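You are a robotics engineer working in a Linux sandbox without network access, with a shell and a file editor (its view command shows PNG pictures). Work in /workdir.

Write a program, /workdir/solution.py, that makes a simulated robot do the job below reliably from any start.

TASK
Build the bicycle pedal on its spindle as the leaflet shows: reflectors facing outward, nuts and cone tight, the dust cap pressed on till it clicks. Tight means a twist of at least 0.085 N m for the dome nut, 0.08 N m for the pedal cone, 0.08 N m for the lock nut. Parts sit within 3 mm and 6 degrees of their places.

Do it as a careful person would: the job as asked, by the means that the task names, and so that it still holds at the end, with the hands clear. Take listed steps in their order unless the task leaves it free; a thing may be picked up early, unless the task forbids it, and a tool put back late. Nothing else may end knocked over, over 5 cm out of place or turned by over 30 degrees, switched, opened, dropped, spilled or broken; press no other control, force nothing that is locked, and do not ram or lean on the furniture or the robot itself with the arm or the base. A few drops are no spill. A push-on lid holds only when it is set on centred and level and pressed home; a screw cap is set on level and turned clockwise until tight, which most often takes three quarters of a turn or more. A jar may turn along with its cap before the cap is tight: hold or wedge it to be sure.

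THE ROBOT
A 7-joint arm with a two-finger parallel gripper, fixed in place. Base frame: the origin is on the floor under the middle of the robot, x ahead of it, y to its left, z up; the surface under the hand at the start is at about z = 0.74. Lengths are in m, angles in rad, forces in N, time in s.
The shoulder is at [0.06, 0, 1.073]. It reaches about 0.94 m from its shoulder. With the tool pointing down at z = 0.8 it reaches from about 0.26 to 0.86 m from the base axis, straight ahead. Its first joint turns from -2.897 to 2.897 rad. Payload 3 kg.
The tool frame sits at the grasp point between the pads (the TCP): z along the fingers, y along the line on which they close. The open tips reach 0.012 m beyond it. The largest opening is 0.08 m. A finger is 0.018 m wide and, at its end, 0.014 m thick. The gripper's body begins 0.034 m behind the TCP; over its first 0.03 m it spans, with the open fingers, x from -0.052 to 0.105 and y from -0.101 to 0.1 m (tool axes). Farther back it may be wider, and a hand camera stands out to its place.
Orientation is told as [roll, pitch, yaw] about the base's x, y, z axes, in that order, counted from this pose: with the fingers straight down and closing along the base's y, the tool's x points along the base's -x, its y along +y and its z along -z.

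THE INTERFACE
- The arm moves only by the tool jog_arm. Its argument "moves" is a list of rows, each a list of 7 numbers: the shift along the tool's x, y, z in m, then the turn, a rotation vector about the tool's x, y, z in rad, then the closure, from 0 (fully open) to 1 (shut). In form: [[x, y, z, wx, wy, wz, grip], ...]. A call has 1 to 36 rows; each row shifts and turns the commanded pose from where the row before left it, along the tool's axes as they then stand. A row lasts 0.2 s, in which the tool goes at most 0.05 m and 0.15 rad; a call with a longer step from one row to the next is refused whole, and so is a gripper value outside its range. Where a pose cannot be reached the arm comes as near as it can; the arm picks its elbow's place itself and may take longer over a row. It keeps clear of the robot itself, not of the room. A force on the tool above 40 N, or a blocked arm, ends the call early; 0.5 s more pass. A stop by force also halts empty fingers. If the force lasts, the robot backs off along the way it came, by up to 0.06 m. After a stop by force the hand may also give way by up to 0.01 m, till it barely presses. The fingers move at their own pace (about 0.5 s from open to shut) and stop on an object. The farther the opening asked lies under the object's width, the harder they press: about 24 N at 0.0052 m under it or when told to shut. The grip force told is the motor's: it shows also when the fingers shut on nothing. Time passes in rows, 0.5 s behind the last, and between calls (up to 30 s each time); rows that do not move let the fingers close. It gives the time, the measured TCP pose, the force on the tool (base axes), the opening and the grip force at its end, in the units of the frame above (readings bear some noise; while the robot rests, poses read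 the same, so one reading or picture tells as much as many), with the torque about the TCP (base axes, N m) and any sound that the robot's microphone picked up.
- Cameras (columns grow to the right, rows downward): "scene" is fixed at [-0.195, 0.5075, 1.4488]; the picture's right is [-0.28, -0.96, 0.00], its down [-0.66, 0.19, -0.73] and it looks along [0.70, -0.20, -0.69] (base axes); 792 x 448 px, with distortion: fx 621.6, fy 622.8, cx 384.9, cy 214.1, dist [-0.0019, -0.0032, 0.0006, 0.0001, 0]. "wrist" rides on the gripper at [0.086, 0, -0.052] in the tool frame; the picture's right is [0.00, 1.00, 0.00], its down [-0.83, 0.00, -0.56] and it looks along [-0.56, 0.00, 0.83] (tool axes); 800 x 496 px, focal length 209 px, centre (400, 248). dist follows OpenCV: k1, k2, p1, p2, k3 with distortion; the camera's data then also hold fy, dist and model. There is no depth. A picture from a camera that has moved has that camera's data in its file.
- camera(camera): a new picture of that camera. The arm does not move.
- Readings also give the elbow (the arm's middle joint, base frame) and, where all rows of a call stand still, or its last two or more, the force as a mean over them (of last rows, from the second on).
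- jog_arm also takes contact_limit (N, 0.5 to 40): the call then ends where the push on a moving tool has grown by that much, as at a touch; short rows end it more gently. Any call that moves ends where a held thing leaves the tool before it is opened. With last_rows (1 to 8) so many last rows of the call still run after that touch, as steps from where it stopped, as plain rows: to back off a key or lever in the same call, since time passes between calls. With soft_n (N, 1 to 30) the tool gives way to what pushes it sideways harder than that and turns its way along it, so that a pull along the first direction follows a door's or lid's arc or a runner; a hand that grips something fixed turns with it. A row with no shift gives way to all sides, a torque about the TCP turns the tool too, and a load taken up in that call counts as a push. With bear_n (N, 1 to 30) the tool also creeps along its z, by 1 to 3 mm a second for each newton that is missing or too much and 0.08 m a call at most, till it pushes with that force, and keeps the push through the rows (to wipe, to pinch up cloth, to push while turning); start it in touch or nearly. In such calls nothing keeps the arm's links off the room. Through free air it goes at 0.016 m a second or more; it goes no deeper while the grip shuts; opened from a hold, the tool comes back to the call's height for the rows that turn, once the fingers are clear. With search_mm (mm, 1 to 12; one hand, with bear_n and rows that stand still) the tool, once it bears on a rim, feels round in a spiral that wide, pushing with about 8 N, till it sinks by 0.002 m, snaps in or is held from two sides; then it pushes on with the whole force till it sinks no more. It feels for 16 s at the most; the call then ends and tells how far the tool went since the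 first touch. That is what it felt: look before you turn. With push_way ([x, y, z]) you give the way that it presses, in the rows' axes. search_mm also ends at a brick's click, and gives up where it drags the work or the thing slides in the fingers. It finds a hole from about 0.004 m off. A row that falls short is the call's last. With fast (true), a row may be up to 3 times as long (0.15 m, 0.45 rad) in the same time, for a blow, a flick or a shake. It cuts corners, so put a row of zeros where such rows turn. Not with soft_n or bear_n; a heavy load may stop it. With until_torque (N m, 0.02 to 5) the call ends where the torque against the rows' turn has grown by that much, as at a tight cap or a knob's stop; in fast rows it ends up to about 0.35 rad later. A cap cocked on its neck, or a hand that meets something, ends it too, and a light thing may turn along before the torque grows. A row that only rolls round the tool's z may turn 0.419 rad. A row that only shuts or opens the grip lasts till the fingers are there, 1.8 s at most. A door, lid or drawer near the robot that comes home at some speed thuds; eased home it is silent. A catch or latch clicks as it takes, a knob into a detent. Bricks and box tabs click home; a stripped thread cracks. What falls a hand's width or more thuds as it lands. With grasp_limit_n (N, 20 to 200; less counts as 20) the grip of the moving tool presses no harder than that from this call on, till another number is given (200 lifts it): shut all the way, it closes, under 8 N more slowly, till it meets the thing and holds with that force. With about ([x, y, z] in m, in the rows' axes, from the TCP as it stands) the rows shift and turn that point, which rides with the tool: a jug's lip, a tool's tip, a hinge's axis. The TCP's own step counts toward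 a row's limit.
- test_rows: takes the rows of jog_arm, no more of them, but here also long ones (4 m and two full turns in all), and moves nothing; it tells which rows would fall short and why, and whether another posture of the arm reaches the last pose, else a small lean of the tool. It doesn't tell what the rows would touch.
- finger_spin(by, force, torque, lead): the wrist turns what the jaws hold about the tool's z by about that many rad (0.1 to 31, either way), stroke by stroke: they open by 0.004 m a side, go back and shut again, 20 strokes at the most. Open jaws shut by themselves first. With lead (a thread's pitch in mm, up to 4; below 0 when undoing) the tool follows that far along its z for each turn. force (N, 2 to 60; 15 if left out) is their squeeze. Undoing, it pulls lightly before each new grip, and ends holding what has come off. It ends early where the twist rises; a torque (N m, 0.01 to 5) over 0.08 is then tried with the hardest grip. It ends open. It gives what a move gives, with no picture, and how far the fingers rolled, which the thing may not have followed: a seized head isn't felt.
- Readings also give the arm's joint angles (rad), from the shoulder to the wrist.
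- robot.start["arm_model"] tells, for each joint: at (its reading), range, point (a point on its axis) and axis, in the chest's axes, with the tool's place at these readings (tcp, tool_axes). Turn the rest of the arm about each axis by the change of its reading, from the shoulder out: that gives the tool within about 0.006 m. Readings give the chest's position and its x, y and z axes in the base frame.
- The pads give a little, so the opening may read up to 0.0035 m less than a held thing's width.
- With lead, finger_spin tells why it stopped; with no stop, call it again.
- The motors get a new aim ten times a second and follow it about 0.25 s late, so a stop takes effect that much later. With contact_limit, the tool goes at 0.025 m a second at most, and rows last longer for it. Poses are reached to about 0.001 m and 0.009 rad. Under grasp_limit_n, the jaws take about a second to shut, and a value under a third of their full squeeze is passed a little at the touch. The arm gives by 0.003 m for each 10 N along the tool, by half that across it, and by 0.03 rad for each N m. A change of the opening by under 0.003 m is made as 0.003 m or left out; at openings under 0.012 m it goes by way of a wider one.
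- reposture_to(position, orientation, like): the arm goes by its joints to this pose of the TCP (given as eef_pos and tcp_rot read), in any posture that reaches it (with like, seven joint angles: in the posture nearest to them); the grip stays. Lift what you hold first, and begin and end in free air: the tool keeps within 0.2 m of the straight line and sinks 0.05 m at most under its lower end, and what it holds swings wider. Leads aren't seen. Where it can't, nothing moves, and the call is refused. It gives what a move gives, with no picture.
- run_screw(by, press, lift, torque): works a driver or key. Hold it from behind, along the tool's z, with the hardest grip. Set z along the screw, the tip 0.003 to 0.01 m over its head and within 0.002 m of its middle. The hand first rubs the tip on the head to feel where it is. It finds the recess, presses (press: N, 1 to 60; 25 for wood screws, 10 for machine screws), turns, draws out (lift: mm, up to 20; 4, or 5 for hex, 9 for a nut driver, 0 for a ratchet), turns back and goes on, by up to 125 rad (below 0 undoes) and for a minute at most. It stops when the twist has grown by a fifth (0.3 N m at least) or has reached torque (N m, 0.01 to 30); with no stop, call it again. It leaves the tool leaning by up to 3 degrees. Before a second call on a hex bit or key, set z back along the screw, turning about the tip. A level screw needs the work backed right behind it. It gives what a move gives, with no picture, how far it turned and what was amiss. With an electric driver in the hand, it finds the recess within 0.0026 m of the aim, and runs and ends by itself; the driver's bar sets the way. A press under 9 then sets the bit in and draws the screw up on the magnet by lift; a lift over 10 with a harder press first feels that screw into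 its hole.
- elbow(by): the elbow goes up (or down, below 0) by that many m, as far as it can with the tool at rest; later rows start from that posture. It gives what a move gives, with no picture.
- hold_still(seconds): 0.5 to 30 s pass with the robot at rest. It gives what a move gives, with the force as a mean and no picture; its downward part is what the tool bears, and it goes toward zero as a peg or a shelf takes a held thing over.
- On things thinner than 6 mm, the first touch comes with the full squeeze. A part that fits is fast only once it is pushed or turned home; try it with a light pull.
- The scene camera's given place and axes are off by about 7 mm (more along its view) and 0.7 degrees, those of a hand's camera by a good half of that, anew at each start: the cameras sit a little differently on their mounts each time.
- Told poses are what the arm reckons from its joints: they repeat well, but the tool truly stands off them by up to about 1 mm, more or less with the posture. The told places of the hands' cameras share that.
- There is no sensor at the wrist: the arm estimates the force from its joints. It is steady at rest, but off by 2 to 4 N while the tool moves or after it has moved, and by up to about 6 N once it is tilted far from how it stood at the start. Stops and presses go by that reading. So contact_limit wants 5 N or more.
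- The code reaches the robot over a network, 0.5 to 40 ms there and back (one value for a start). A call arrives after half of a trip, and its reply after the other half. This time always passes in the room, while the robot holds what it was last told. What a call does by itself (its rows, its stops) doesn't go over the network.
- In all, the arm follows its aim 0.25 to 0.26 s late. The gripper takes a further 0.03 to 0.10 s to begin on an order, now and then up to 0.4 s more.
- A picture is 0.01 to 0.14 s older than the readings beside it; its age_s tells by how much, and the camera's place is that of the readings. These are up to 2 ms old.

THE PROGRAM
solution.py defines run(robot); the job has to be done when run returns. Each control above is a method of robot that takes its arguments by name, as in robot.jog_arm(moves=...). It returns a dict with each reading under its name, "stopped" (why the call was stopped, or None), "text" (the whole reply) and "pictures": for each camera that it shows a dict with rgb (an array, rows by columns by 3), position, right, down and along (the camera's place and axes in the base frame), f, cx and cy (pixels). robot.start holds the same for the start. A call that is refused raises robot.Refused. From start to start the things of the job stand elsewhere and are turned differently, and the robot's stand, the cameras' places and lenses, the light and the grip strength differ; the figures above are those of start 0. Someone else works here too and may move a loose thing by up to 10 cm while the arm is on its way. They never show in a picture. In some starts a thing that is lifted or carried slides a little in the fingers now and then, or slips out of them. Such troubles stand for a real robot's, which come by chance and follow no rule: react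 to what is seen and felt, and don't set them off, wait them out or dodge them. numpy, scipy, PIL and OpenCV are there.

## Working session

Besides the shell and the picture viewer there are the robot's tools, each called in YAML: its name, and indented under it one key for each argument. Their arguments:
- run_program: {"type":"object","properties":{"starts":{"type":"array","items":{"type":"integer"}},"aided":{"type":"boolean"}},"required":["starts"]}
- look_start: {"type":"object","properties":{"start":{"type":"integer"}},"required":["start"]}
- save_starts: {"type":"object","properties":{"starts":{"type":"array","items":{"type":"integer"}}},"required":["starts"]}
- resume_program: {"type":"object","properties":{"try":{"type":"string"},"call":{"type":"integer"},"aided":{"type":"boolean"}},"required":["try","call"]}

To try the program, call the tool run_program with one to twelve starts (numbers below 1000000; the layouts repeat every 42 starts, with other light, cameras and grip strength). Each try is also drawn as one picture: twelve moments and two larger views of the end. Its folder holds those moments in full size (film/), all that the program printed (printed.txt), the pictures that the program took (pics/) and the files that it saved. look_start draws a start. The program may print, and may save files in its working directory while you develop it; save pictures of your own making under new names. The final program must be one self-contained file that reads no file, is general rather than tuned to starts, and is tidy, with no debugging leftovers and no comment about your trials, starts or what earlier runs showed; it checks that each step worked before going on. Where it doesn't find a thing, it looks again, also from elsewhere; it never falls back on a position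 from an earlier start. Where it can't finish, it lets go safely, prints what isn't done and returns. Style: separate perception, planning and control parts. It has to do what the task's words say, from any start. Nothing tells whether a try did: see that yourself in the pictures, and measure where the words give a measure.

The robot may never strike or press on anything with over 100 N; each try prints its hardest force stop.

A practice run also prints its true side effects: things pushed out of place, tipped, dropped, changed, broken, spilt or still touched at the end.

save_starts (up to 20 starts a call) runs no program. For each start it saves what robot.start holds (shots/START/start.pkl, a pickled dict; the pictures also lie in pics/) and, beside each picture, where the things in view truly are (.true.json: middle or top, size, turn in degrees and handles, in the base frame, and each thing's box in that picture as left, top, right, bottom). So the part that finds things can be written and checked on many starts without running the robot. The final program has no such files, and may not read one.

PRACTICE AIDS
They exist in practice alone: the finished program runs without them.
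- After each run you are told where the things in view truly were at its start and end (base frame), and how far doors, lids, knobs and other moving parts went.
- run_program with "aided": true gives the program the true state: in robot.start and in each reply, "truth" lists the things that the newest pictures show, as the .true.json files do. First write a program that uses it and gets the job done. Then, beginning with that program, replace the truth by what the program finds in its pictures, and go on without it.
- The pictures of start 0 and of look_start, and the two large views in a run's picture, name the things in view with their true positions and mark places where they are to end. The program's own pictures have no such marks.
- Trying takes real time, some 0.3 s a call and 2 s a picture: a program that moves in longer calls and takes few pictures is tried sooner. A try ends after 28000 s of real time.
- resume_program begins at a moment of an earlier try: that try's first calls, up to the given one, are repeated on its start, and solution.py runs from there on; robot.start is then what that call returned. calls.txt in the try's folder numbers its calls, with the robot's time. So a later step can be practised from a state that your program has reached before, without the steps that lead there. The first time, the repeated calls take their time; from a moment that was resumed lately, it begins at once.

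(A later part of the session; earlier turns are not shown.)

```bash
cd /workdir; cat src/f_workshop.py
```

```text
# ======================================================================================
# Finding and fetching parts
# ======================================================================================

class Workshop:
    """Knows where things are, and fetches parts."""

    def __init__(self, arm):
        self.arm = arm
        self.stand = self.tray = self.leaflet = self.table = None
        self.evidence = self.background = None      # the survey's views: whole, and with the kit's parts left out
        self.parts, self.failed_grasps = [], []
        self.held = self.hold = self.taken_with = None

    def fixtures(self):
        things = (STAND, self.stand), (TRAY, self.tray), (LEAFLET, self.leaflet)
        return [(shape, pose) for shape, pose in things if pose is not None]

    def obstacles(self, *but):
        return self.fixtures() + [(part.kind.shape, part.pose) for part in self.parts
                                  if not part.lost and part not in (self.held, *but)]

    def loose_parts(self, *but):
        return [part for part in self.parts if not (part.fitted or part.lost or part in (self.held, *but))]

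    def screens(self, part):
        """The things that may hide a part from the camera."""
        at = self.arm.aim if part is self.held else part.pose
        return [(shape, pose) for shape, pose in self.obstacles(part) if norm((pose - at)[:2, 3]) < 130 + shape.radius]

    def room(self, *but):
        return Room(self.obstacles(*but), self.evidence, self.failed_grasps)

    def load(self):
        return [(self.held.kind.shape, self.hold)] if self.held else []

    def travel(self, goal):
        self.arm.go(*route(self.arm.aim, goal, self.arm.gap, self.obstacles(), self.load()))
        if self.has_dropped():
            raise Dropped
        self.arm.raise_elbow()

    def look_from(self, tool):
        self.travel(tool)
        view = self.arm.look()
        view.hand += [(shape, view.tool @ hold) for shape, hold in self.load()]
        return view

    def look_at(self, place, twists):
        """Close views of a place, one for each twist with which the arm gets there."""
        arm, views = self.arm, []
        for twist in twists:
            for tool in islice(viewpoints(place, twist, arm.gap, self.obstacles()), 4):
                if arm.can_reach(*route(arm.aim, tool, arm.gap, self.obstacles())):
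                    views.append(self.look_from(tool))
                    break
        return views

    def rise(self, height):
        self.arm.go(drawn_in(shift(z=max(0, height - self.arm.aim[2, 3])) @ self.arm.aim, 4), stride=15)

    # ---- Finding ----

    def first_views(self):
        """The pictures at the start, then ones from a sweep high over the tables."""
        pictures = self.arm.robot.start["pictures"]
        yield View(pictures["scene"])
        yield View(pictures["wrist"], self.arm.mount, self.arm.gap)
        first = bearing_of(self.arm.aim[:3, 3])
        for bearing in (*np.arange(first, 1.9, 0.5), *np.arange(1.5, -1.9, -0.5)):
            self.arm.go(lookout(carry(upright(*SHOULDER, bearing), [520, 0, 0])))
            yield self.arm.look()

    def find_fixtures(self):
        """Finds the tray, the stand and the leaflet; returns the views from above that showed them."""
        self.rise(LOOKOUT_Z)
        for view in self.first_views():
            work = find_work(Evidence([view]), SHOULDER, 900)
            if work:
                tray, stand = work
                near = np.sign(wrap(bearing_of(self.arm.aim[:3, 3]) - bearing_of(stand[:3, 3]))) or 1
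                views = [self.look_from(lookout(stand[:3, 3], 130 * side)) for side in (near, -near)]
                evidence = Evidence(views)
                work = find_work(evidence, tray[:3, 3], 150)
                if work:
                    self.tray, self.stand = work
                    self.leaflet = find_leaflet(evidence, self.stand)
                    return views
        raise Unfinished("the stand and the tray of the pedal's kit were not found")

    def beside_stand(self, side):
        place = self.stand[:3, 3] + carry(turn(z=yaw_of(self.leaflet)), [270 * side, -20, 190])
        return within_reach(place, bearing_of(place))

    def survey(self):
        """Looks at the stand from all round, which also shows how the hand camera sits, and finds the parts."""
        far = self.find_fixtures()
        side = np.sign(wrap(bearing_of(self.arm.aim[:3, 3]) - bearing_of(self.stand[:3, 3]))) or 1
        far.append(self.look_from(self.beside_stand(side)))
        place = self.stand[:3, 3] + [0, 0, 170]
        near = [self.look_from(drawn_in(tool_pose(place, bearing_of(place) + twist) @ shift(x=-15)))
                for twist in np.radians([-100, -45, 10, 65, 120, 180])]
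        far.append(self.look_from(self.beside_stand(-side)))
        self.stand, self.arm.mount, score = calibrate(refined(Evidence(near), STAND_PATTERN, self.stand), near, far)
        note('stand', ps(self.stand), 'cal %.2f' % score, (inv(CAMERA_MOUNT) @ self.arm.mount)[:3, 3].round(1))  #D
        if score < 0.5:
            raise Setback("the pictures of the stand do not agree")
        self.evidence = Evidence(near + far)
        self.leaflet = refined(self.evidence, LEAFLET_PATTERN, self.leaflet)
        self.tray = fit_pose(TRAY, refined(self.evidence, TRAY_PATTERN, self.tray), near + far, ON_TABLE, COARSE)
        note('tray', ps(self.tray), 'leaflet', ps(self.leaflet))  #D
        self.parts = [Part(kind, self.tray @ place, place, stowed=True) for kind, place in TRAY_PLACES]
        self.parts += [Part(kind, self.stand, lost=True) for kind in LOOSE_KINDS]
        self.table = table_top(self.evidence, self.stand[:3, 3])
        for _ in range(2):      # the parts that are found first may hide others in some of the views
            find_parts(near + far, self.parts, self.stand[:3, 3], self.table, self.obstacles())
        self.background = Evidence(near + far, self.obstacles()[3:])

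    def follow_tray(self, views):
        """Follows the tray if it has been moved, with the parts that are still in it."""
        before, self.tray = self.tray, follow_tray(self.tray, views)
        for part in self.parts:
            if part.stowed and (part.lost or self.tray is not before):
                pose, score = settle(part.kind, [self.tray @ part.place], views, self.screens(part))
                note(' tray', ps(self.tray), part.kind.name, part.lost, '%.2f' % score)  #D
                if score > SEEN or not part.lost:
                    part.pose, part.lost = pose if score > SEEN else self.tray @ part.place, False

    def check_neighbours(self, views, place):
        """A falling part may knock others. Returns the loose parts round a place that are no longer where they were."""
        near = [part for part in self.loose_parts() if not part.stowed and norm(part.pose[:2, 3] - place[:2]) < 130]
        for part in near:
            pose, score = settle(part.kind, [part.pose], views, self.screens(part))
            note(' neighbour', part.kind.name, 'moved %.1f %.2f' % (norm((pose - part.pose)[:3, 3]), score))  #D
            part.pose, part.lost = pose if score > SEEN else part.pose, 0 < score <= SEEN
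        return [part for part in near if part.lost]

    def leads(self, part, views, centre, radius):
        """Places where the colour of a lost part shows anew, and the evidence for them."""
        evidence = Evidence(views, self.obstacles()[2:])
        ground = self.room().ground(grid(centre, radius, 3))
        return fresh_patches(evidence, self.background, part.kind, ground, self.table), evidence

    def sighting(self, part, views, place):
        """The pose that a lost part most likely has, near a place or back in the tray, and the merit of that."""
        seeds, evidence = self.leads(part, views, place, 130)
        options = list(stray_sightings(evidence, self.background, part.kind, seeds[:8], self.table, self.obstacles()))
        if part.place is not None:
            options.append(stowed_sighting(part, self.tray, views, self.obstacles()))
        return best_of(options)

    def tours(self):
        """Ever more views for the search: none, two from high up, then those of two rounds lower down."""
        around = carry(upright(*self.stand[:3, 3], yaw_of(self.leaflet)),
                       [[0, -170, 0], [-220, -170, 0], [-220, 40, 0], [220, 40, 0], [220, -170, 0]])
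        yield []
        yield [self.look_from(lookout(self.stand[:3, 3], 130 * side)) for side in SIDES]
        for places, twist in ((around, 0.3), (around[::-1], 2.4)):
            yield [view for place in places for view in self.look_at(place, [twist])]

    def locate(self, part):
        """Searches for a lost part: where it was last known, then ever farther afield. Returns whether it is found."""
        views, visited, knocked, best = [], [], [], (None, 0.0)
        for tour in self.tours():
            views += tour
            places = list(self.leads(part, views, self.stand[:3, 3], 480)[0][:4]) if tour else [part.pose[:3, 3]]
            while places and best[1] < CERTAIN:
                place = on_table(places.pop(0))
                if any(norm(place - other) < 60 for other in visited):
                    continue
                visited.append(place)
                views += self.look_at(place, (0, 1.6, pi)) or [self.look_from(lookout(place))]
                self.follow_tray(views[-3:])
                if not part.lost:
                    return True
                knocked += [(other, views[-3:]) for other in self.check_neighbours(views[-3:], place)]
                pose, merit = self.sighting(part, views[-3:], place)
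                note(' SIGHTING', part.kind.name, place.round(), pose is not None and ps(pose), '%.2f' % merit)  #D
                middle = on_table(carry(pose, part.kind.shape.middle)) if merit > LIKELY else place
                if all(norm(middle - other) >= 60 for other in visited):
                    places.insert(0, middle)
                else:
                    best = best_of([best, (pose, merit)])
            if best[1] > (CONVINCING if tour else CERTAIN):
                break
        else:
            find_parts(views, [part], self.stand[:3, 3], self.table, self.obstacles())
        self.accept(part, *best)
        for other, near in knocked:
            self.accept(other, *self.sighting(other, near, other.pose[:3, 3]))
        return not part.lost

    def accept(self, part, pose, merit):
        if part.lost and merit > LIKELY:
            part.pose, part.lost = pose, False
            part.stowed = part.place is not None and norm((pose - self.tray @ part.place)[:3, 3]) < 3
            note(' accept', part.kind.name, ps(pose), '%.2f' % merit)  #D

    def confirm(self, part, views):
        """Checks that a part is where it was thought to be, and takes its pose anew."""
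        guesses = [part.pose] if part.stowed else lookalikes(part.kind, part.pose)
        pose, score = settle(part.kind, guesses, views, self.screens(part))
        note(' confirm', part.kind.name, ps(pose), 'moved %.1f' % norm((pose - part.pose)[:3, 3]), '%.2f' % score)  #D
        if score < SEEN:
            part.lost = True
            raise Setback(f"the {part.kind.name} is not where it was")
        part.pose = pose

    # ---- Fetching ----

    def pick(self, part, plan):
        """Takes a part with the grasp that plan() gives, planning anew if the part turns out to rest otherwise."""
        def as_expected(distance, angle):
            change = inv(expected) @ part.pose
            return norm(change[:3, 3]) < distance and norm(rotvec(change)) < angle

        arm, views = self.arm, []
        for distance in (1.5, 3, 5, 5):
            grasp, expected = plan(), part.pose
            if (not views or norm(rotvec(inv(arm.aim) @ grasp.tool)) > 0.3 or norm((arm.aim - grasp.tool)[:2, 3]) > 25
                    or abs(arm.gap - grasp.gap) > 3):
                self.rise(TABLE_Z + 110)
                arm.jaws(grasp.gap)
                views.append(self.look_from(drawn_in(shift(z=max(45, TABLE_Z + 110 - grasp.tool[2, 3])) @ grasp.tool)))
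                self.confirm(part, views)
            if as_expected(distance, distance / 30):
                arm.go(drawn_in(shift(z=26) @ part.pose @ inv(expected) @ grasp.tool, 4))
                views.append(arm.look())
                self.confirm(part, views)
                if as_expected(distance + 3, 0.2):
                    tool = part.pose @ inv(expected) @ grasp.tool
                    return self.grip(part, replace(grasp, tool=shift(z=max(0, (grasp.tool - tool)[2, 3])) @ tool))
        raise Setback(f"the pictures of the {part.kind.name} do not agree")

    def grip(self, part, grasp):
        """Lowers the open hand from over a part, closes it, looks how it holds the part, and lifts that."""
        arm, kind = self.arm, part.kind
        self.failed_grasps.append(grasp.tool)
        arm.reach_down(grasp.tool)
        arm.jaws(0)
        if not max(0.7 * min(kind.width, grasp.width) - 1, 1) < arm.gap < grasp.width + 3:
            part.lost = True
            raise Setback(f"the jaws closed to {arm.gap:.1f} mm on the {kind.name}")
        self.failed_grasps.pop()
        view = arm.look()
        tag(kind.name + ' gripped')  #D
        self.hold = hold_at_rest(kind, part.pose, view, self.screens(part))
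        self.held, self.taken_with, part.stowed = part, Grasp(view.tool, arm.gap), False
        note(' took', kind.name, 'gap %.1f' % arm.gap, 'lean %.0f twist %.0f' % (np.degrees(lean_of(arm.aim[2, :3])), np.degrees(twist_of(arm.aim))), 'hold', ps(POINTING_DOWN @ self.hold))  #D
        self.rise(arm.aim[2, 3] + 25)

    def has_dropped(self):
        return self.held and self.arm.gap < 0.4 * self.taken_with.width

    def check_hold(self):
        """Looks at how the part hangs in the fingers."""
        if self.has_dropped():
            raise Dropped
        self.hold = hold_in_flight(self.held.kind, self.hold, self.arm.look(), self.screens(self.held))

    def release(self, opening=10):
        part, self.held = self.held, None
        part.pose = self.arm.measured @ self.hold
        self.arm.jaws(self.arm.gap + opening)

    def landing(self, part, hold, width, spots, *via):
        """The best pose in which the arm can set a part down, coming by way of some others; or None."""
        room, start = self.room(part), (self.arm.aim, *via)[-1]
        for _, tool in islice(landings(part, hold, width, spots, room), 12):
            way = route(start, drawn_in(shift(z=15) @ tool, 4), width, room.obstacles, [(part.kind.shape, hold)])
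            if self.arm.can_reach(*via, *way, tool):
                return tool
        return None

    def put_down(self):
        """Leaves the held part on the table, upright or one step nearer to that; failing this, where it was taken."""
        arm, part = self.arm, self.held
        tool = self.landing(part, self.hold, arm.gap, self.room().free_spots(part.pose[:3, 3]))
        tool = self.taken_with.tool if tool is None else tool
        self.travel(drawn_in(shift(z=15) @ tool, 4))
        for _ in range(2):
            arm.move(shift(z=-0.5) @ tool, stride=1.5, contact_limit=6)
        self.release()
        self.rise(TABLE_Z + 120)
        note(' put down', part.kind.name, ps(part.pose), 'lean %.0f' % np.degrees(lean_of(arm.aim[2, :3])))  #D
        if tool is self.taken_with.tool:
            return
        if tilt_of(part.pose) < part.kind.steadiness + 0.1:
            part.pose = upright(*on_table(part.pose[:3, 3]), yaw_of(part.pose))
            part.lost = part.kind is REFLECTOR_KIND     # it topples easily, which a single view does not show
        else:
            flat = laid_flat(part.kind, part.pose, ())
            part.pose, part.lost = flat, norm(rotvec(inv(flat) @ part.pose)) > 0.4

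    def bring_closer(self, part):
        """Moves a part to a free spot within easy reach."""
        def plan():
            spots = self.room(part).free_spots(part.pose[:3, 3])
            for grasp in islice(moving_grasps(part, spots, self.room(part)), 25):
                way = route(self.arm.aim, drawn_in(shift(z=60) @ grasp.tool), grasp.gap, self.obstacles())
                if self.arm.can_reach(*way, grasp.tool) and self.landing(
                        part, inv(grasp.tool) @ part.pose, grasp.width, spots, *way) is not None:
                    return grasp
            raise NoGrasp(f"there is no way to take the {part.kind.name}")

        self.pick(part, plan)
        self.put_down()

    def make_room(self, part):
        """Moves aside the loose part that is most in the way of taking another."""
        loose = self.loose_parts(part)
        room, things = self.room(part, *loose), [(other.kind.shape, other.pose) for other in loose]
        grasp = next(moving_grasps(part, room.free_spots(part.pose[:3, 3]), room), None)
        gaps = clearances(grasp.tool, grasp.gap, things)[1:] if grasp else ()
        if min(gaps, default=np.inf) > 10:
            raise NoGrasp(f"there is no way to take the {part.kind.name}")
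        note(' MAKE ROOM', loose[gaps.argmin()].kind.name, gaps.min())  #D
        self.bring_closer(loose[gaps.argmin()])

    def rake(self, part):
        """Pushes a part that is beyond the hand's reach along the table, with a tread as the rake."""
        def plan():
            for grasp in fitting_grasps(tread, self.room(tread)):
                if any(raking_strokes(part, inv(grasp.tool) @ tread.pose, self.room(part, tread))):
                    return grasp
            raise NoGrasp(f"the {part.kind.name} is out of reach")

        arm = self.arm
        treads = [other for other in self.loose_parts(part) if other.kind is TREAD_KIND]
        if not treads:
            raise NoGrasp(f"the {part.kind.name} is out of reach")
        tread = min(treads, key=lambda tread: norm(tread.pose[:2, 3]))
        self.pick(tread, plan)
        for start, end in islice(raking_strokes(part, self.hold, self.room(part)), 1):
            note(' RAKE', ps(start), ps(end))  #D
            self.travel(drawn_in(shift(z=30) @ start, 4))
            self.check_hold()
            arm.reach_down(start)
            part.pose, part.lost = shift(*(end - start)[:3, 3]) @ part.pose, True
            arm.move(end, stride=4, contact_limit=9)
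            self.rise(arm.aim[2, 3] + 40)
        self.put_down()

    def make_accessible(self, part):
        """Does something about a part that cannot be taken for fitting as it rests."""
        for remedy in (self.bring_closer, self.make_room):
            with suppress(NoGrasp):
                return remedy(part)
        return self.rake(part)

    def fetch(self, part):
        """Ends with the part in the fingers, in a hold that suits its fitting."""
        def plan():
            for grasp in fitting_grasps(part, self.room(part)):
                return grasp
            raise NoGrasp(f"the {part.kind.name} cannot be taken as it rests")

        if self.held:
            self.put_down()
        for _ in range(7):
            if part.lost and not self.locate(part):
                raise Unfinished(f"the {part.kind.name} is nowhere to be seen")
            try:
                return self.pick(part, plan)
            except NoGrasp:
                self.make_accessible(part)
        raise Setback(f"the {part.kind.name} does not come to rest upright")

    def clear_the_way(self):
        """Brings closer those parts that are out of reach, or that the growing pedal would hem in."""
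        def attempt(part):
            if self.held:
                self.put_down()
            room = Room([*self.fixtures(), (WHOLE_PEDAL, self.stand)], self.evidence)
            with suppress(NoGrasp):
                for _ in range(4):
                    if (not part.lost or self.locate(part)) and not any(fitting_grasps(part, room)):
                        self.make_accessible(part)

        for part in self.parts:
            if part.place is None:
                self.persist(lambda: attempt(part))

    # ---- Mending ----

    def persist(self, action, attempts=8):
        """Repeats an action until it goes through, drawing the hand back after each setback."""
        for _ in range(attempts):
            try:
                return action()
            except Setback as setback:
                print(f"Setback: {setback}.")
                note('SETBACK', setback, self.arm.aim[:3, 3].round())  #D
                self.draw_back()
        raise Unfinished("there were too many setbacks")

    def draw_back(self):
        """Lifts the hand clear, and takes note if it has lost what it held."""
        for _ in range(2):
            with suppress(Setback):
                if self.has_dropped():
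                    self.held.pose, self.held.lost, self.held = self.arm.measured @ self.hold, True, None
                if not self.held and self.arm.closure == 1:
                    self.arm.jaws(self.arm.gap + 10)
                return self.rise(max(TABLE_Z + 170, self.arm.aim[2, 3] + 20))

    def withdraw(self):
        """Leaves what the hand holds on the table, and lifts the hand clear of everything."""
        def attempt():
            if self.held:
                self.put_down()
            self.rise(LOOKOUT_Z)

        with suppress(Exception):
            self.persist(attempt, 3)
```

```bash
cd /workdir; cat src/c_search.py
```

```text
TABLE_RGB = np.array([101, 130, 110], np.float32)
SOFTNESS = (0.05, 0.05, 0.12)
# Ranges of redness, yellowness and brightness, in a picture that is balanced on the green of the table.
COLOURS = {
    "table": [((-0.34, -0.14), (0.07, 0.27), (0.4, 1.7))],
    "steel": [((-0.11, 0.07), (-0.07, 0.11), (0.76, 9))],
    "black": [((-0.25, 0.15), (-0.07, 0.25), (-1, 0.38)), ((-0.11, 0.08), (-0.06, 0.11), (-1, 0.8))],
    "dark steel": [((-0.25, 0.15), (-0.07, 0.25), (-1, 0.42)), ((-0.11, 0.08), (-0.08, 0.11), (-1, 1.1))],
    "blue": [((-0.2, -0.03), (-0.28, -0.06), (0.2, 0.9))],
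    "wood": [((0.13, 0.37), (0.16, 0.44), (0.35, 1.7))],
    "brass": [((-0.08, 0.33), (0.4, 1.0), (0.2, 9))],
    "pale brass": [((0.0, 0.15), (0.04, 0.42), (0.85, 9))],
    "orange": [((0.38, 1.5), (0.3, 1.2), (0.2, 9))],
}


def table_rgb(views):
    pixels = np.concatenate([view.image[::3, ::3].reshape(-1, 3) for view in views])
    red, green, blue = (pixels + np.float32(4)).T
    greenish = pixels[(green > 1.13 * red) & (green > 1.1 * blue)]
    return np.median(greenish, axis=0).astype(np.float32) if len(greenish) > 100 else TABLE_RGB


def colour_map(image, colour):
    """How surely each pixel of a balanced picture has that colour (0 to 1)."""
    red, green, blue = cv2.split(image)
    level = (red + green + blue) / 3
    features = (red - green) / (level + 12), (green - blue) / (level + 12), level / float(TABLE_RGB.mean())
    return np.max([np.min([np.minimum(value - low, high - value) / soft + 0.5
                           for value, (low, high), soft in zip(features, ranges, SOFTNESS)], axis=0)
                   for ranges in COLOURS[colour]], axis=0).clip(0, 1)


def grid(centre, radius, step):
    span = np.arange(-radius, radius + step / 2, step)
    return np.stack([*np.meshgrid(span, span, indexing="ij"), np.zeros((len(span),) * 2)], -1) + centre


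def blurred(level, spread):
    return cv2.GaussianBlur(level, (0, 0), spread)


def peaks(points, level, least):
    found = (level == cv2.dilate(level, np.ones((7, 7)))) & (level > least)
    return points[found][np.argsort(-level[found])]


class Evidence:
    """Views that are asked together which colour a point in the room has. Screens are left out of them."""

    def __init__(self, views, screens=()):
        self.views = views
        self.clear = [1 - view.silhouettes(screens) for view in views]
        self.gains = {mounted: TABLE_RGB / table_rgb([view for view in views if bool(view.hand) == mounted])
                      for mounted in {bool(view.hand) for view in views}}
        self.maps = {}

    def readings(self, colour, points):
        """For each view, how surely a table of points has the colour, and how well the view shows them."""
        if colour not in self.maps:
            maps = (colour_map(view.image * self.gains[bool(view.hand)], colour) for view in self.views)
            self.maps[colour] = [np.dstack([255 * sure * clear, 255 * clear]).astype(np.uint8)
                                 for sure, clear in zip(maps, self.clear)]
        points = points.astype(np.float32)
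        for view, layers in zip(self.views, self.maps[colour]):
            local = cv2.transform(points, inv(view.camera)[:3])
            depth = local[..., 2].clip(min=1)
            columns, rows = (local[..., i] / depth * float(view.focal[i]) + float(view.centre[i]) for i in (0, 1))
            sure, shown = cv2.split(cv2.remap(layers, columns, rows, cv2.INTER_LINEAR) / np.float32(255))
            yield sure, shown, float(view.focal[0]) / depth.clip(min=150)

    def share(self, colour, points):
        """The share of the views that show the points in the colour; sharper views count more."""
        total, weight = 0, 0.05
        for sure, shown, sharpness in self.readings(colour, points):
            total, weight = total + sure * sharpness, weight + shown * sharpness
        return total / weight

    def ever(self, colour, points):
        """How surely any one view shows the points in the colour."""
        return np.max([sure * (sharpness > 0.3) for sure, _, sharpness in self.readings(colour, points)], axis=0)

    def patches(self, colour, points, least):
        """Those points of a grid where a patch some four steps wide has the colour, the surest first."""
        return peaks(points, blurred(self.share(colour, points) ** 2, 1.2), least)

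    def match(self, pattern, poses):
        """How well a pattern of (points, colour, weight) fits at each of the poses."""
        return sum(weight * (self.share(colour, points @ poses[:, :3, :3].swapaxes(1, 2) + poses[:, None, :3, 3])
                             ** 2).mean(1) for points, colour, weight in pattern)

    def search(self, pattern, centre, radius, yaws, rounds=3):
        """The best upright pose of a pattern near centre, and its match."""
        yaws, step = np.array(yaws, float), radius / 3
        spread = np.ptp(yaws) / max(len(yaws) - 1, 1)
        for _ in range(rounds):
            places = grid(centre, radius, step).reshape(-1, 3)
            poses = np.repeat([turn(z=yaw) for yaw in yaws], len(places), axis=0)
            poses[:, :3, 3] = np.tile(places, (len(yaws), 1))
            scores = self.match(pattern, poses)
            best = poses[scores.argmax()]
            centre, radius, step, spread = best[:3, 3], step, step / 2, spread / 2
            yaws = np.unique(yaw_of(best) + spread * np.arange(-2, 3))
        return best, scores.max()

    def tumble(self, pattern, pose, count=240):
        """The best pose of a pattern near a given one, however it may lean, and its match."""
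        random, poses, middle = np.random.default_rng(0), pose[None], pattern[0][0].mean(0)
        for spread in 0.75 ** np.arange(9):
            steps = np.tile(np.eye(4), (count, 1, 1))
            steps[:, :3, :3] = Rotation.from_rotvec(random.normal(0, 0.3 * spread, (count, 3))).as_matrix()
            steps[:, :3, 3] = middle - steps[:, :3, :3] @ middle + random.normal(0, 6 * spread, (count, 3))
            poses = np.r_[poses, np.resize(poses, steps.shape) @ steps]
            scores = self.match(pattern, poses)
            poses = poses[np.argsort(-scores)[:12]]
        return poses[0], scores.max()


def probes(shape, pose, near, far, count=70, tops_only=False):
    """Points over the ground whose distance from a shape lies in a range; inside, it is below zero."""
    corners = carry(pose, shape.skeleton)
    low, high = corners.min(0) - max(far, 0), corners.max(0) + max(far, 0)
    points = np.random.default_rng(0).uniform(np.r_[low[:2], max(low[2], 0)], high, (40000, 3))
    distances = shape.distance(carry(inv(pose), points))
    points = points[(distances > near) & (distances < far)]
    if tops_only:
        points = points[shape.distance(carry(inv(pose), points + [0, 0, 2.5])) > 0]
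    return points[:count]


def rim(corners, margin, z=0.0, count=12):
    """Points round a rectangle, a margin outside it."""
    corners = corners + margin * np.sign(corners - corners.mean(0))
    points = np.concatenate([np.linspace(a, b, count, endpoint=False) for a, b in zip(corners, np.roll(corners, 1, 0))])
    return np.c_[points, np.full(len(points), z)]


def stand_pattern():
    return [(probes(STAND, np.eye(4), -2, -0.5, tops_only=True), "blue", 0.5), (rim(STAND_BASE, -5, 7), "blue", 0.5),
            (rim(STAND_BASE, 8), "blue", -1.0), (rim(STAND_BASE, 12), "table", 0.3)]


def tray_pattern():
    pattern = [(rim(TRAY_BOARD, -7, 9.5), "wood", 0.7), (rim(TRAY_BOARD, 8), "wood", -0.7)]
    for kind, place in TRAY_PLACES[2:]:
        pattern.append((probes(kind.shape, place, -9, -0.5, 30), kind.colour, 0.3))
    return pattern


def leaflet_pattern():
    across, up = np.meshgrid(np.linspace(-202, 202, 16), [0.03, 0.2, 0.5, 0.8, 0.97])
    sheet = np.c_[across.ravel(), 165 * up.ravel(), 265 * up.ravel()]
    front = np.c_[across[0], np.full(16, -10), np.zeros(16)]
    sides = np.array([[222 * side, y, 0] for side in SIDES for y in (-10, 0, 10, 20)])
    return [(sheet, "steel", 0.3), (sheet[:16], "steel", 0.3), (sheet, "table", -1.0), (sheet[:16], "table", -0.5),
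            (front, "table", 0.4), (sides, "table", 0.3)]


STAND_PATTERN, TRAY_PATTERN, LEAFLET_PATTERN = stand_pattern(), tray_pattern(), leaflet_pattern()


def on_table(point):
    return np.array([point[0], point[1], TABLE_Z])


def on_ground(points, things):
    """The points, set down on the table or, if they are among the things, on the tray or the stand's base."""
    points, tops = points * [1, 1, 0], np.full(points.shape[:-1], TABLE_Z)
    for shape, pose in things:
        if shape in (STAND, TRAY):
            tops = np.maximum(tops, -shape.first_hit(carry(inv(pose), points), -pose[2, :3]))
    return points + tops.clip(max=TABLE_Z + 28.6)[..., None] * [0, 0, 1]


def table_top(evidence, centre):
    """The table's top round centre, as a slab without the corners that lie beyond the arm's reach."""
    points = grid(on_table(centre), 650, 10)
    green = (evidence.share("table", points) > 0.5) & (norm(points - on_table(SHOULDER), axis=-1) < 1000)
    labels = cv2.connectedComponents(cv2.morphologyEx(green.astype(np.uint8), cv2.MORPH_OPEN, np.ones((3, 3))))[1]
    largest = points[labels == 1 + np.bincount(labels[labels > 0] - 1).argmax()]
    return Shape().solid(cv2.convexHull(largest[:, :2].astype(np.float32))[:, 0].astype(float), 0, 2 * TABLE_Z)


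def find_work(evidence, centre, radius):
    """The poses of the pedal's tray, within a radius of centre, and of the stand beside it; or None."""
    seeds = evidence.patches("wood", grid(on_table(centre) + [0, 0, 10], radius, 20), 0.1)[:8]
    tray, match = best_of(evidence.search(TRAY_PATTERN, on_table(seed), 75, ALL_ROUND, 4) for seed in seeds)
    if match < 0.55:
        return None
    seeds = evidence.patches("blue", grid(on_table(tray[:3, 3]) + [0, 0, 12], 330, 12.5), 0.05)[:5]
    stand, match = best_of(evidence.search(STAND_PATTERN, on_table(seed), 30, ALL_ROUND[:12], 4) for seed in seeds)
    return (tray, stand) if match > 0.45 else None


def refined(evidence, pattern, pose):
    return evidence.search(pattern, pose[:3, 3], 12, yaw_of(pose) + np.arange(-2, 3) * 0.04)[0]


def follow_tray(tray, views):
    """The tray's pose: as it was, unless the views bear out another one much better."""
    rough = Evidence(views).search(TRAY_PATTERN, tray[:3, 3], 120, yaw_of(tray) + np.arange(-4, 5) * 0.15, 5)[0]
    poses = [fit_pose(TRAY, guess, views, ON_TABLE, COARSE) for guess in (tray, rough)]
    pose, score = best_of((pose, agreement(TRAY, pose, views)) for pose in poses)
    return pose if score > max(0.3, agreement(TRAY, tray, views) + 0.15) else tray


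def find_leaflet(evidence, stand):
    """The leaflet stands behind the work and faces the robot."""
    yaws = bearing_of(stand[:3, 3]) - pi / 2 + np.arange(-9, 10) * pi / 18
    seeds = grid(stand[:3, 3], 280, 140).reshape(-1, 3)
    rough = sorted((evidence.search(LEAFLET_PATTERN, seed, 60, yaws, 1) for seed in seeds), key=lambda pair: -pair[1])
    return best_of(evidence.search(LEAFLET_PATTERN, pose[:3, 3], 45, yaw_of(pose) + np.arange(-2, 3) * 0.08, 4)
                   for pose, _ in rough[:3])[0]


def own_points(kind, pose):
    """Points that have a part's colour from wherever they are seen. Upright steel faces only mirror the table."""
    points = probes(kind.shape, pose, -99, -0.8, 400, tops_only=kind.colour == "steel")
    return points[norm(carry(inv(pose), points)[:, :2], axis=1) > kind.bore][:70]


@lru_cache
def part_pattern(kind, rest):
    pose = kind.rests[rest]
    return [(own_points(kind, pose), kind.colour, 1.0), (probes(kind.shape, pose, 2, 5), kind.colour, -1.0)]


def surroundings(shape, pose, margin=9.0):
    """Points on the table a margin outside a shape's footprint."""
    footprint, ways = carry(pose, shape.skeleton)[:, :2], polygon(1, 32)
    return np.c_[footprint[(ways @ footprint.T).argmax(1)] + margin * ways, np.full(32, TABLE_Z)]


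def lowest(shape, pose):
    return carry(pose, shape.skeleton)[:, 2].min()


def lookalikes(kind, pose):
    """The poses in which a part fills about the same room, beginning with the given one."""
    middle = shift(*kind.shape.middle)
    spins = QUARTERS[::1 if kind is TREAD_KIND else 2] if kind.period == 2 * pi else (0,)
    poses = [pose @ middle @ turn(z=spin) @ inv(middle) for spin in spins]
    poses += [overturned(kind, other) for other in poses if kind.two_ended]
    return [shift(z=lowest(kind.shape, pose) - lowest(kind.shape, other)) @ other for other in poses]


def overturned(kind, pose):
    return pose @ shift(*kind.shape.middle) @ turn(x=pi) @ shift(*-kind.shape.middle)


@lru_cache
def ways_down(kind):
    """The directions, in a part's own axes, that may point down when it rests on level ground."""
    rests = [*kind.rests, *(overturned(kind, rest) for rest in kind.rests if kind.reversible)]
    return np.array([-(pose @ turn(z=spin))[2, :3] for rest in rests for pose in lookalikes(kind, rest)
                     for spin in np.arange(0, 2 * pi - 0.01, kind.period or 0.05)])


def laid_flat(kind, pose, things):
    """The nearest pose in which a part rests on level ground."""
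    down, shape = -pose[2, :3], kind.shape
    way = ways_down(kind)[(ways_down(kind) @ down).argmax()]
    axis = np.cross(way, down)
    swing = axis * np.arctan2(norm(axis), way @ down) / max(norm(axis), 1e-9)
    flat = pose @ shift(*shape.middle) @ turn(*swing) @ shift(*-shape.middle)
    return shift(z=on_ground(carry(flat, [shape.middle]), things)[0, 2] - lowest(shape, flat)) @ flat


def hollowness(kind, pose, views, screens):
    """Above zero if the views show a part's hollows where they should be, below zero if they show plain faces.

    A hollow is darker than the face beside it, or much lighter where the table shows through it.
    """
    local, total, weight = np.reshape(kind.hollows, (-1, 3)), 0.0, 4.0
    for view in views if len(local) else ():
        pixels = view.project(carry(pose, local))
        shown = view.frames(pixels) & ~kind.shape.hides(local, carry(inv(pose), view.eye))
        shown &= ~view.blocked(carry(pose, local), screens)
        level = sum(cv2.remap(view.image, (pixels + offset)[None].astype(np.float32), None, cv2.INTER_LINEAR)[0].mean(1)
                    for offset in polygon(0.7, 4)) + 10
        darker = (level[1::2] - level[::2]) / (level[1::2] + level[::2])
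        distinct = shown[::2] * shown[1::2] * (norm(pixels[::2] - pixels[1::2], axis=1) / 4).clip(max=1)
        total += distinct @ (np.maximum(darker, -darker - 0.15).clip(0, 0.3) - 0.13)
        weight += distinct.sum()
    return 2 * total / weight


def settle(kind, guesses, views, screens, restarts=ROUND_ABOUT):
    """The pose of a resting part that the nearest views bear out best, and its agreement with them.

    A part that is thought to be upright has to look much better upside down before that is believed.
    """
    def bonus(pose):
        faith = 0.12 if tilt_of(guesses[0]) < 0.5 else 0.03
        return hollowness(kind, pose, views, screens) + faith * (pose[:3, 2] @ guesses[0][:3, 2] > 0)

    middle = carry(guesses[0], [kind.shape.middle])
    views = [view for view in views if view.frames(view.project(middle), 8)[0] and not view.blocked(middle, screens)[0]]
    views = sorted(views, key=lambda view: norm(view.eye - middle))[:4]
    if not views:
        return guesses[0], 0.0
    fit = partial(best_fit, kind.shape, views=views, things=screens, restarts=restarts, bonus=bonus,
                  pivot=shift(*kind.shape.middle))
    if abs(guesses[0][2, 2]) > 0.999:
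        level = ON_TABLE * [1, 1, 1, 1, 1, 1 if kind.period else 1e-4]
        return fit(guesses, sigma=[5, 5, 0.02, 0.01, 0.01, 0.15] if kind is REFLECTOR_KIND else level)
    pose, score = fit(guesses, sigma=[20, 20, 1.0, 0.05, 0.05, 0.5])
    flat = laid_flat(kind, pose, screens)
    if (norm(carry(flat, kind.shape.skeleton) - carry(pose, kind.shape.skeleton), axis=1).max() > 8
            or any(gap_between(kind.shape, flat, *screen) < -2 for screen in screens)):
        return pose, score
    flat, flat_score = fit([flat], sigma=ON_TABLE)
    note('  flat %.2f free %.2f' % (flat_score, score))  #D
    return (flat, flat_score) if flat_score > score - 0.12 else (pose, score)


def search_near(evidence, kind, rest, seed):
    """Where a part's pattern fits best, resting in that way on the level of the seed; and its match."""
    period = kind.period if rest == 0 else 2 * pi
    footprint = norm(carry(kind.rests[rest], kind.shape.skeleton)[:, :2], axis=1).max()
    yaws = np.arange(0, period - 0.01, pi / 12) if period else [0]
    return evidence.search(part_pattern(kind, rest), seed, 0.8 * footprint, yaws, 4)


def standing_sightings(evidence, kind, seeds, screens):
    """(pose, merit) of whatever may be a part of that kind, upright on the bare table."""
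    for seed in seeds:
        pose, match = search_near(evidence, kind, 0, on_table(seed))
        around = surroundings(kind.shape, pose)
        covered = np.any([shape.distance(carry(inv(at), around + [0, 0, 2])) < 5 for shape, at in screens], axis=0)
        bare = np.maximum(evidence.ever("table", around[None])[0], covered).mean()
        if match > 0.2 and bare > 0.55:
            guesses = [guess for guess in lookalikes(kind, pose) if tilt_of(guess) < 1]
            pose, score = settle(kind, guesses, evidence.views, screens, ROUND_ABOUT[::3])
            yield pose, match + score - 0.6 * (1 - bare)


def find_parts(views, parts, centre, table, screens):
    """Gives each of the loose parts the best sighting of its kind, if there is a convincing one."""
    evidence, found = Evidence(views, screens), []
    for kind in dict.fromkeys(part.kind for part in parts if part.lost):
        seeds = evidence.patches(kind.colour, grid(on_table(centre) + [0, 0, 5], 520, 3), 0.1)
        if len(seeds):
            bare = evidence.share("table", seeds[:, None] + np.c_[polygon(32, 16), [-5] * 16]).mean(1)
            seeds = seeds[(bare > 0.25) & (table.distance(seeds) < 0)]
        found += [(kind, *sighting) for sighting in standing_sightings(evidence, kind, seeds, screens)]
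    taken = []
    for kind, pose, merit in sorted(found, key=lambda sighting: -sighting[2]):
        part = next((part for part in parts if part.lost and part.kind is kind), None)
        middle = carry(pose, kind.shape.middle)
        if merit > CONVINCING and part and all(shape.distance(carry(inv(at), middle)) > 4 for shape, at in taken):
            part.pose, part.lost = pose, False
            taken.append((kind.shape, pose))
            note('found', kind.name, ps(pose), '%.2f' % merit)  #D


def fresh_patches(evidence, earlier, kind, ground, table):
    """Places over a grid on the ground where a part's colour shows that was not there earlier, the surest first."""
    levels = [evidence.share(kind.colour, points) ** 2 * (1 - earlier.share(kind.colour, points))
              for points in (ground + [0, 0, 4], ground + [0, 0, 18])]
    level = np.max([blurred(level, kind.width / 12) - 1.5 * blurred(level, kind.width / 3) for level in levels], axis=0)
    return peaks(ground, level * (table.distance(ground) < 5), 0.03)


def stray_sightings(evidence, earlier, kind, seeds, table, screens):
    """(pose, merit) of whatever may be a part of that kind, fallen anyhow. What was there earlier does not count."""
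    def fresh(rest, pose, match):
        return match - max(0, earlier.match(part_pattern(kind, rest), pose[None])[0]), rest, pose

    def best_distinct(options):
        kept = []
        for match, rest, pose in sorted(options, key=lambda option: -option[0]):
            distinct = all(rest != other or norm((pose - at)[:2, 3]) > 8 for _, other, at in kept)
            if distinct and match > 0.1 and table.distance(pose[:3, 3]) < 0:
                kept.append((match, rest, pose))
        return kept[:5]

    level = [fresh(rest, *search_near(evidence, kind, rest, seed)) for seed in seeds for rest in range(len(kind.rests))]
    leaning = [fresh(rest, *evidence.tumble(part_pattern(kind, rest), pose)) for _, rest, pose in level]
    for options, doubt in ((level, 0), (leaning, 0.12)):
        for match, rest, pose in best_distinct(options):
            spins = np.arange(6 if rest and kind.shape.radius < 30 else 1) * pi / 6
            guesses = [guess for spin in spins for guess in lookalikes(kind, pose @ turn(z=spin) @ kind.rests[rest])]
            pose, score = settle(kind, guesses, evidence.views, screens, ROUND_ABOUT[::3])
            note('  lead', kind.name, rest, doubt, carry(pose, kind.shape.middle).round(), 'tilt %.0f %.2f %.2f' % (np.degrees(tilt_of(pose)), match, score))  #D
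            yield overturned(kind, pose) if kind.reversible and pose[2, 2] < 0 else pose, match + score - doubt


def stowed_sighting(part, tray, views, screens):
    """The pose of a part if it is at its place in the tray, and the merit of that. A fair match there is no chance."""
    pose, score = settle(part.kind, [tray @ part.place], views, screens)
    merit = score + Evidence(views).match(part_pattern(part.kind, 0), pose[None])[0]
    return pose, merit + 0.4 * (merit > 0.7)


SEEN, SEATED = 0.42, 0.6                        # of agreements
LIKELY, CONVINCING, CERTAIN = 0.6, 0.85, 1.1    # of merits
FRAME_PLAY = np.array([0.7, 0.7, 0.3, 0.008, 0.008, 0.04])


def hold_at_rest(kind, pose, view, screens):
    """The pose, in the tool frame, of a part that the jaws have just closed on, centred and perhaps squared."""
    axis = kind.shape.middle * [0, 0, 1]
    centred = view.tool @ shift(y=-pinch(kind.shape, inv(view.tool) @ pose)[1]) @ inv(view.tool) @ pose
    guesses = [centred]
    if kind.period and abs(pose[2, 2]) > 0.95:
        askew = wrap(heading_of(view.tool) - yaw_of(pose), pi / 3 if kind is LOCK_NUT_KIND else pi / 2)
        guesses.append(centred @ turn(z=askew * np.sign(pose[2, 2])))
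    axes = turn(z=heading_of(view.tool))[:3, :3]
    rocking = 0.02 if kind is REFLECTOR_KIND and pose[2, 2] > 0.95 else 0.002
    sigma = [1.5, 0.3, 0.02, 0.005, rocking, 0.1 if kind.period else 1e-4]
    seen, score = best_fit(kind.shape, guesses, [view], sigma, screens, np.outer(np.arange(-5, 6), axes[:, 0]),
                           axes=axes, pivot=shift(*axis))
    seen = seen if score > 0.3 else guesses[-1]
    note('  at rest: off', (inv(view.tool) @ pose)[:2, 3].round(1), 'change', (inv(view.tool) @ (seen - centred))[:3, 3].round(2), np.degrees(rotvec(seen @ inv(centred))).round(1), '%.2f' % score)  #D
    return inv(view.tool) @ seen


def hold_in_flight(kind, hold, view, screens):
    """The hold anew: in the fingers a part may slide down, and a long one may swing between them."""
    long = kind.tall or kind is PLATE_KIND
    sigma = [0.15 + 2 * abs(view.tool[2, 0]), 0.15, 2.0, 0.005, 0.03 if long else 0.005, 0.04 if kind.period else 1e-4]
    guesses = [view.tool @ shift(z=4 + slide) @ turn(y=swing) @ shift(z=-4) @ hold
               for slide in np.arange(0, 9, 1.5) for swing in ((0, -0.1, 0.1) if long else (0,))]
    how = dict(things=screens, axes=view.tool[:3, :3], pivot=shift(*carry(inv(hold), [0, 0, 4])))
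    kept = fit_pose(kind.shape, view.tool @ hold, [view], sigma, **how)
    seen, score = best_fit(kind.shape, guesses, [view], sigma, **how)
    seen = seen if score > agreement(kind.shape, kept, [view], screens) + 0.04 else kept
    note('  in flight: change', (inv(view.tool) @ seen - hold)[:3, 3].round(2), np.degrees(rotvec(inv(view.tool) @ seen @ inv(hold))).round(1), '%.2f %.2f <- %.2f' % (score, agreement(kind.shape, kept, [view]), agreement(kind.shape, view.tool @ hold, [view])))  #D
    return inv(view.tool) @ seen


def colour_shares(evidence, colour, points, screens=()):
    """For each view, the share of those points that are in plain sight which have the colour."""
    shares = []
    for view, (sure, _, _) in zip(evidence.views, evidence.readings(colour, points[None])):
        free = ~view.blocked(points, screens)
        shares.append(sure[0] @ free / max(free.sum(), 5))
    return np.array(shares)


def fit_seated_reflector(seat, evidence):
    """Little of a reflector shows in its slot, so the colour over the slot tells how high it stands."""
    top = np.array([[x, y, 57.5] for x in (0, 1.5, 3) for y in (-3, 0, 3)])
    shares = np.array([colour_shares(evidence, "orange", carry(seat, top + [0, 0, rise])) for rise in range(30)])
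    note('  orange', shares[0].round(2), np.round(shares.min(1)[:14:2], 2))  #D
    rise = max(0, np.argmax(np.r_[shares.min(1), 0] < 0.5) - 9)
    return seat @ shift(z=rise), 1.3 * np.sqrt(np.sort(shares[0])[-2:].prod())


def fit_seated(kind, seat, views, screens):
    """The pose of a part that is in its seat, or askew or stuck over it; and how surely it is there (0 to 1)."""
    def colouring(pose):
        return colour_shares(evidence, kind.colour, carry(pose, points), screens)

    evidence, points = Evidence(views), own_points(kind, np.eye(4))
    if kind is REFLECTOR_KIND:
        return fit_seated_reflector(seat, evidence)
    if kind is RACE_KIND:       # the next part takes it along, so anywhere well down the spindle will do
        rises = np.arange(0, TABLE_Z + SPINDLE_TIP - seat[2, 3] - 15, 3)
        return seat, min(1, 10 * max(colouring(seat @ shift(z=rise)).min() for rise in rises))
    spins = {TREAD_KIND: np.arange(-4, 5) * 0.14, LOCK_NUT_KIND: np.arange(4) * pi / 12}.get(kind, (0,))
    sigma = [0.4, 0.4, 1.0, 0.005, 0.005, 0.08 if kind.period else 1e-4]
    fit = partial(best_fit, kind.shape, views=views, sigma=sigma, things=screens)
    down = fit([seat @ turn(z=spin) for spin in spins])
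    stuck = fit([seat @ upright(0, 0, rise, spin) for rise in np.arange(2, 13, 2) for spin in spins[::2]])
    pose, score = stuck if stuck[1] > down[1] + 0.05 else down
    note('  edges %.2f %.2f' % (down[1], stuck[1]), colouring(pose).round(2))  #D
    return pose, (score + min(1, colouring(pose).mean() / 0.7)) / 2
```

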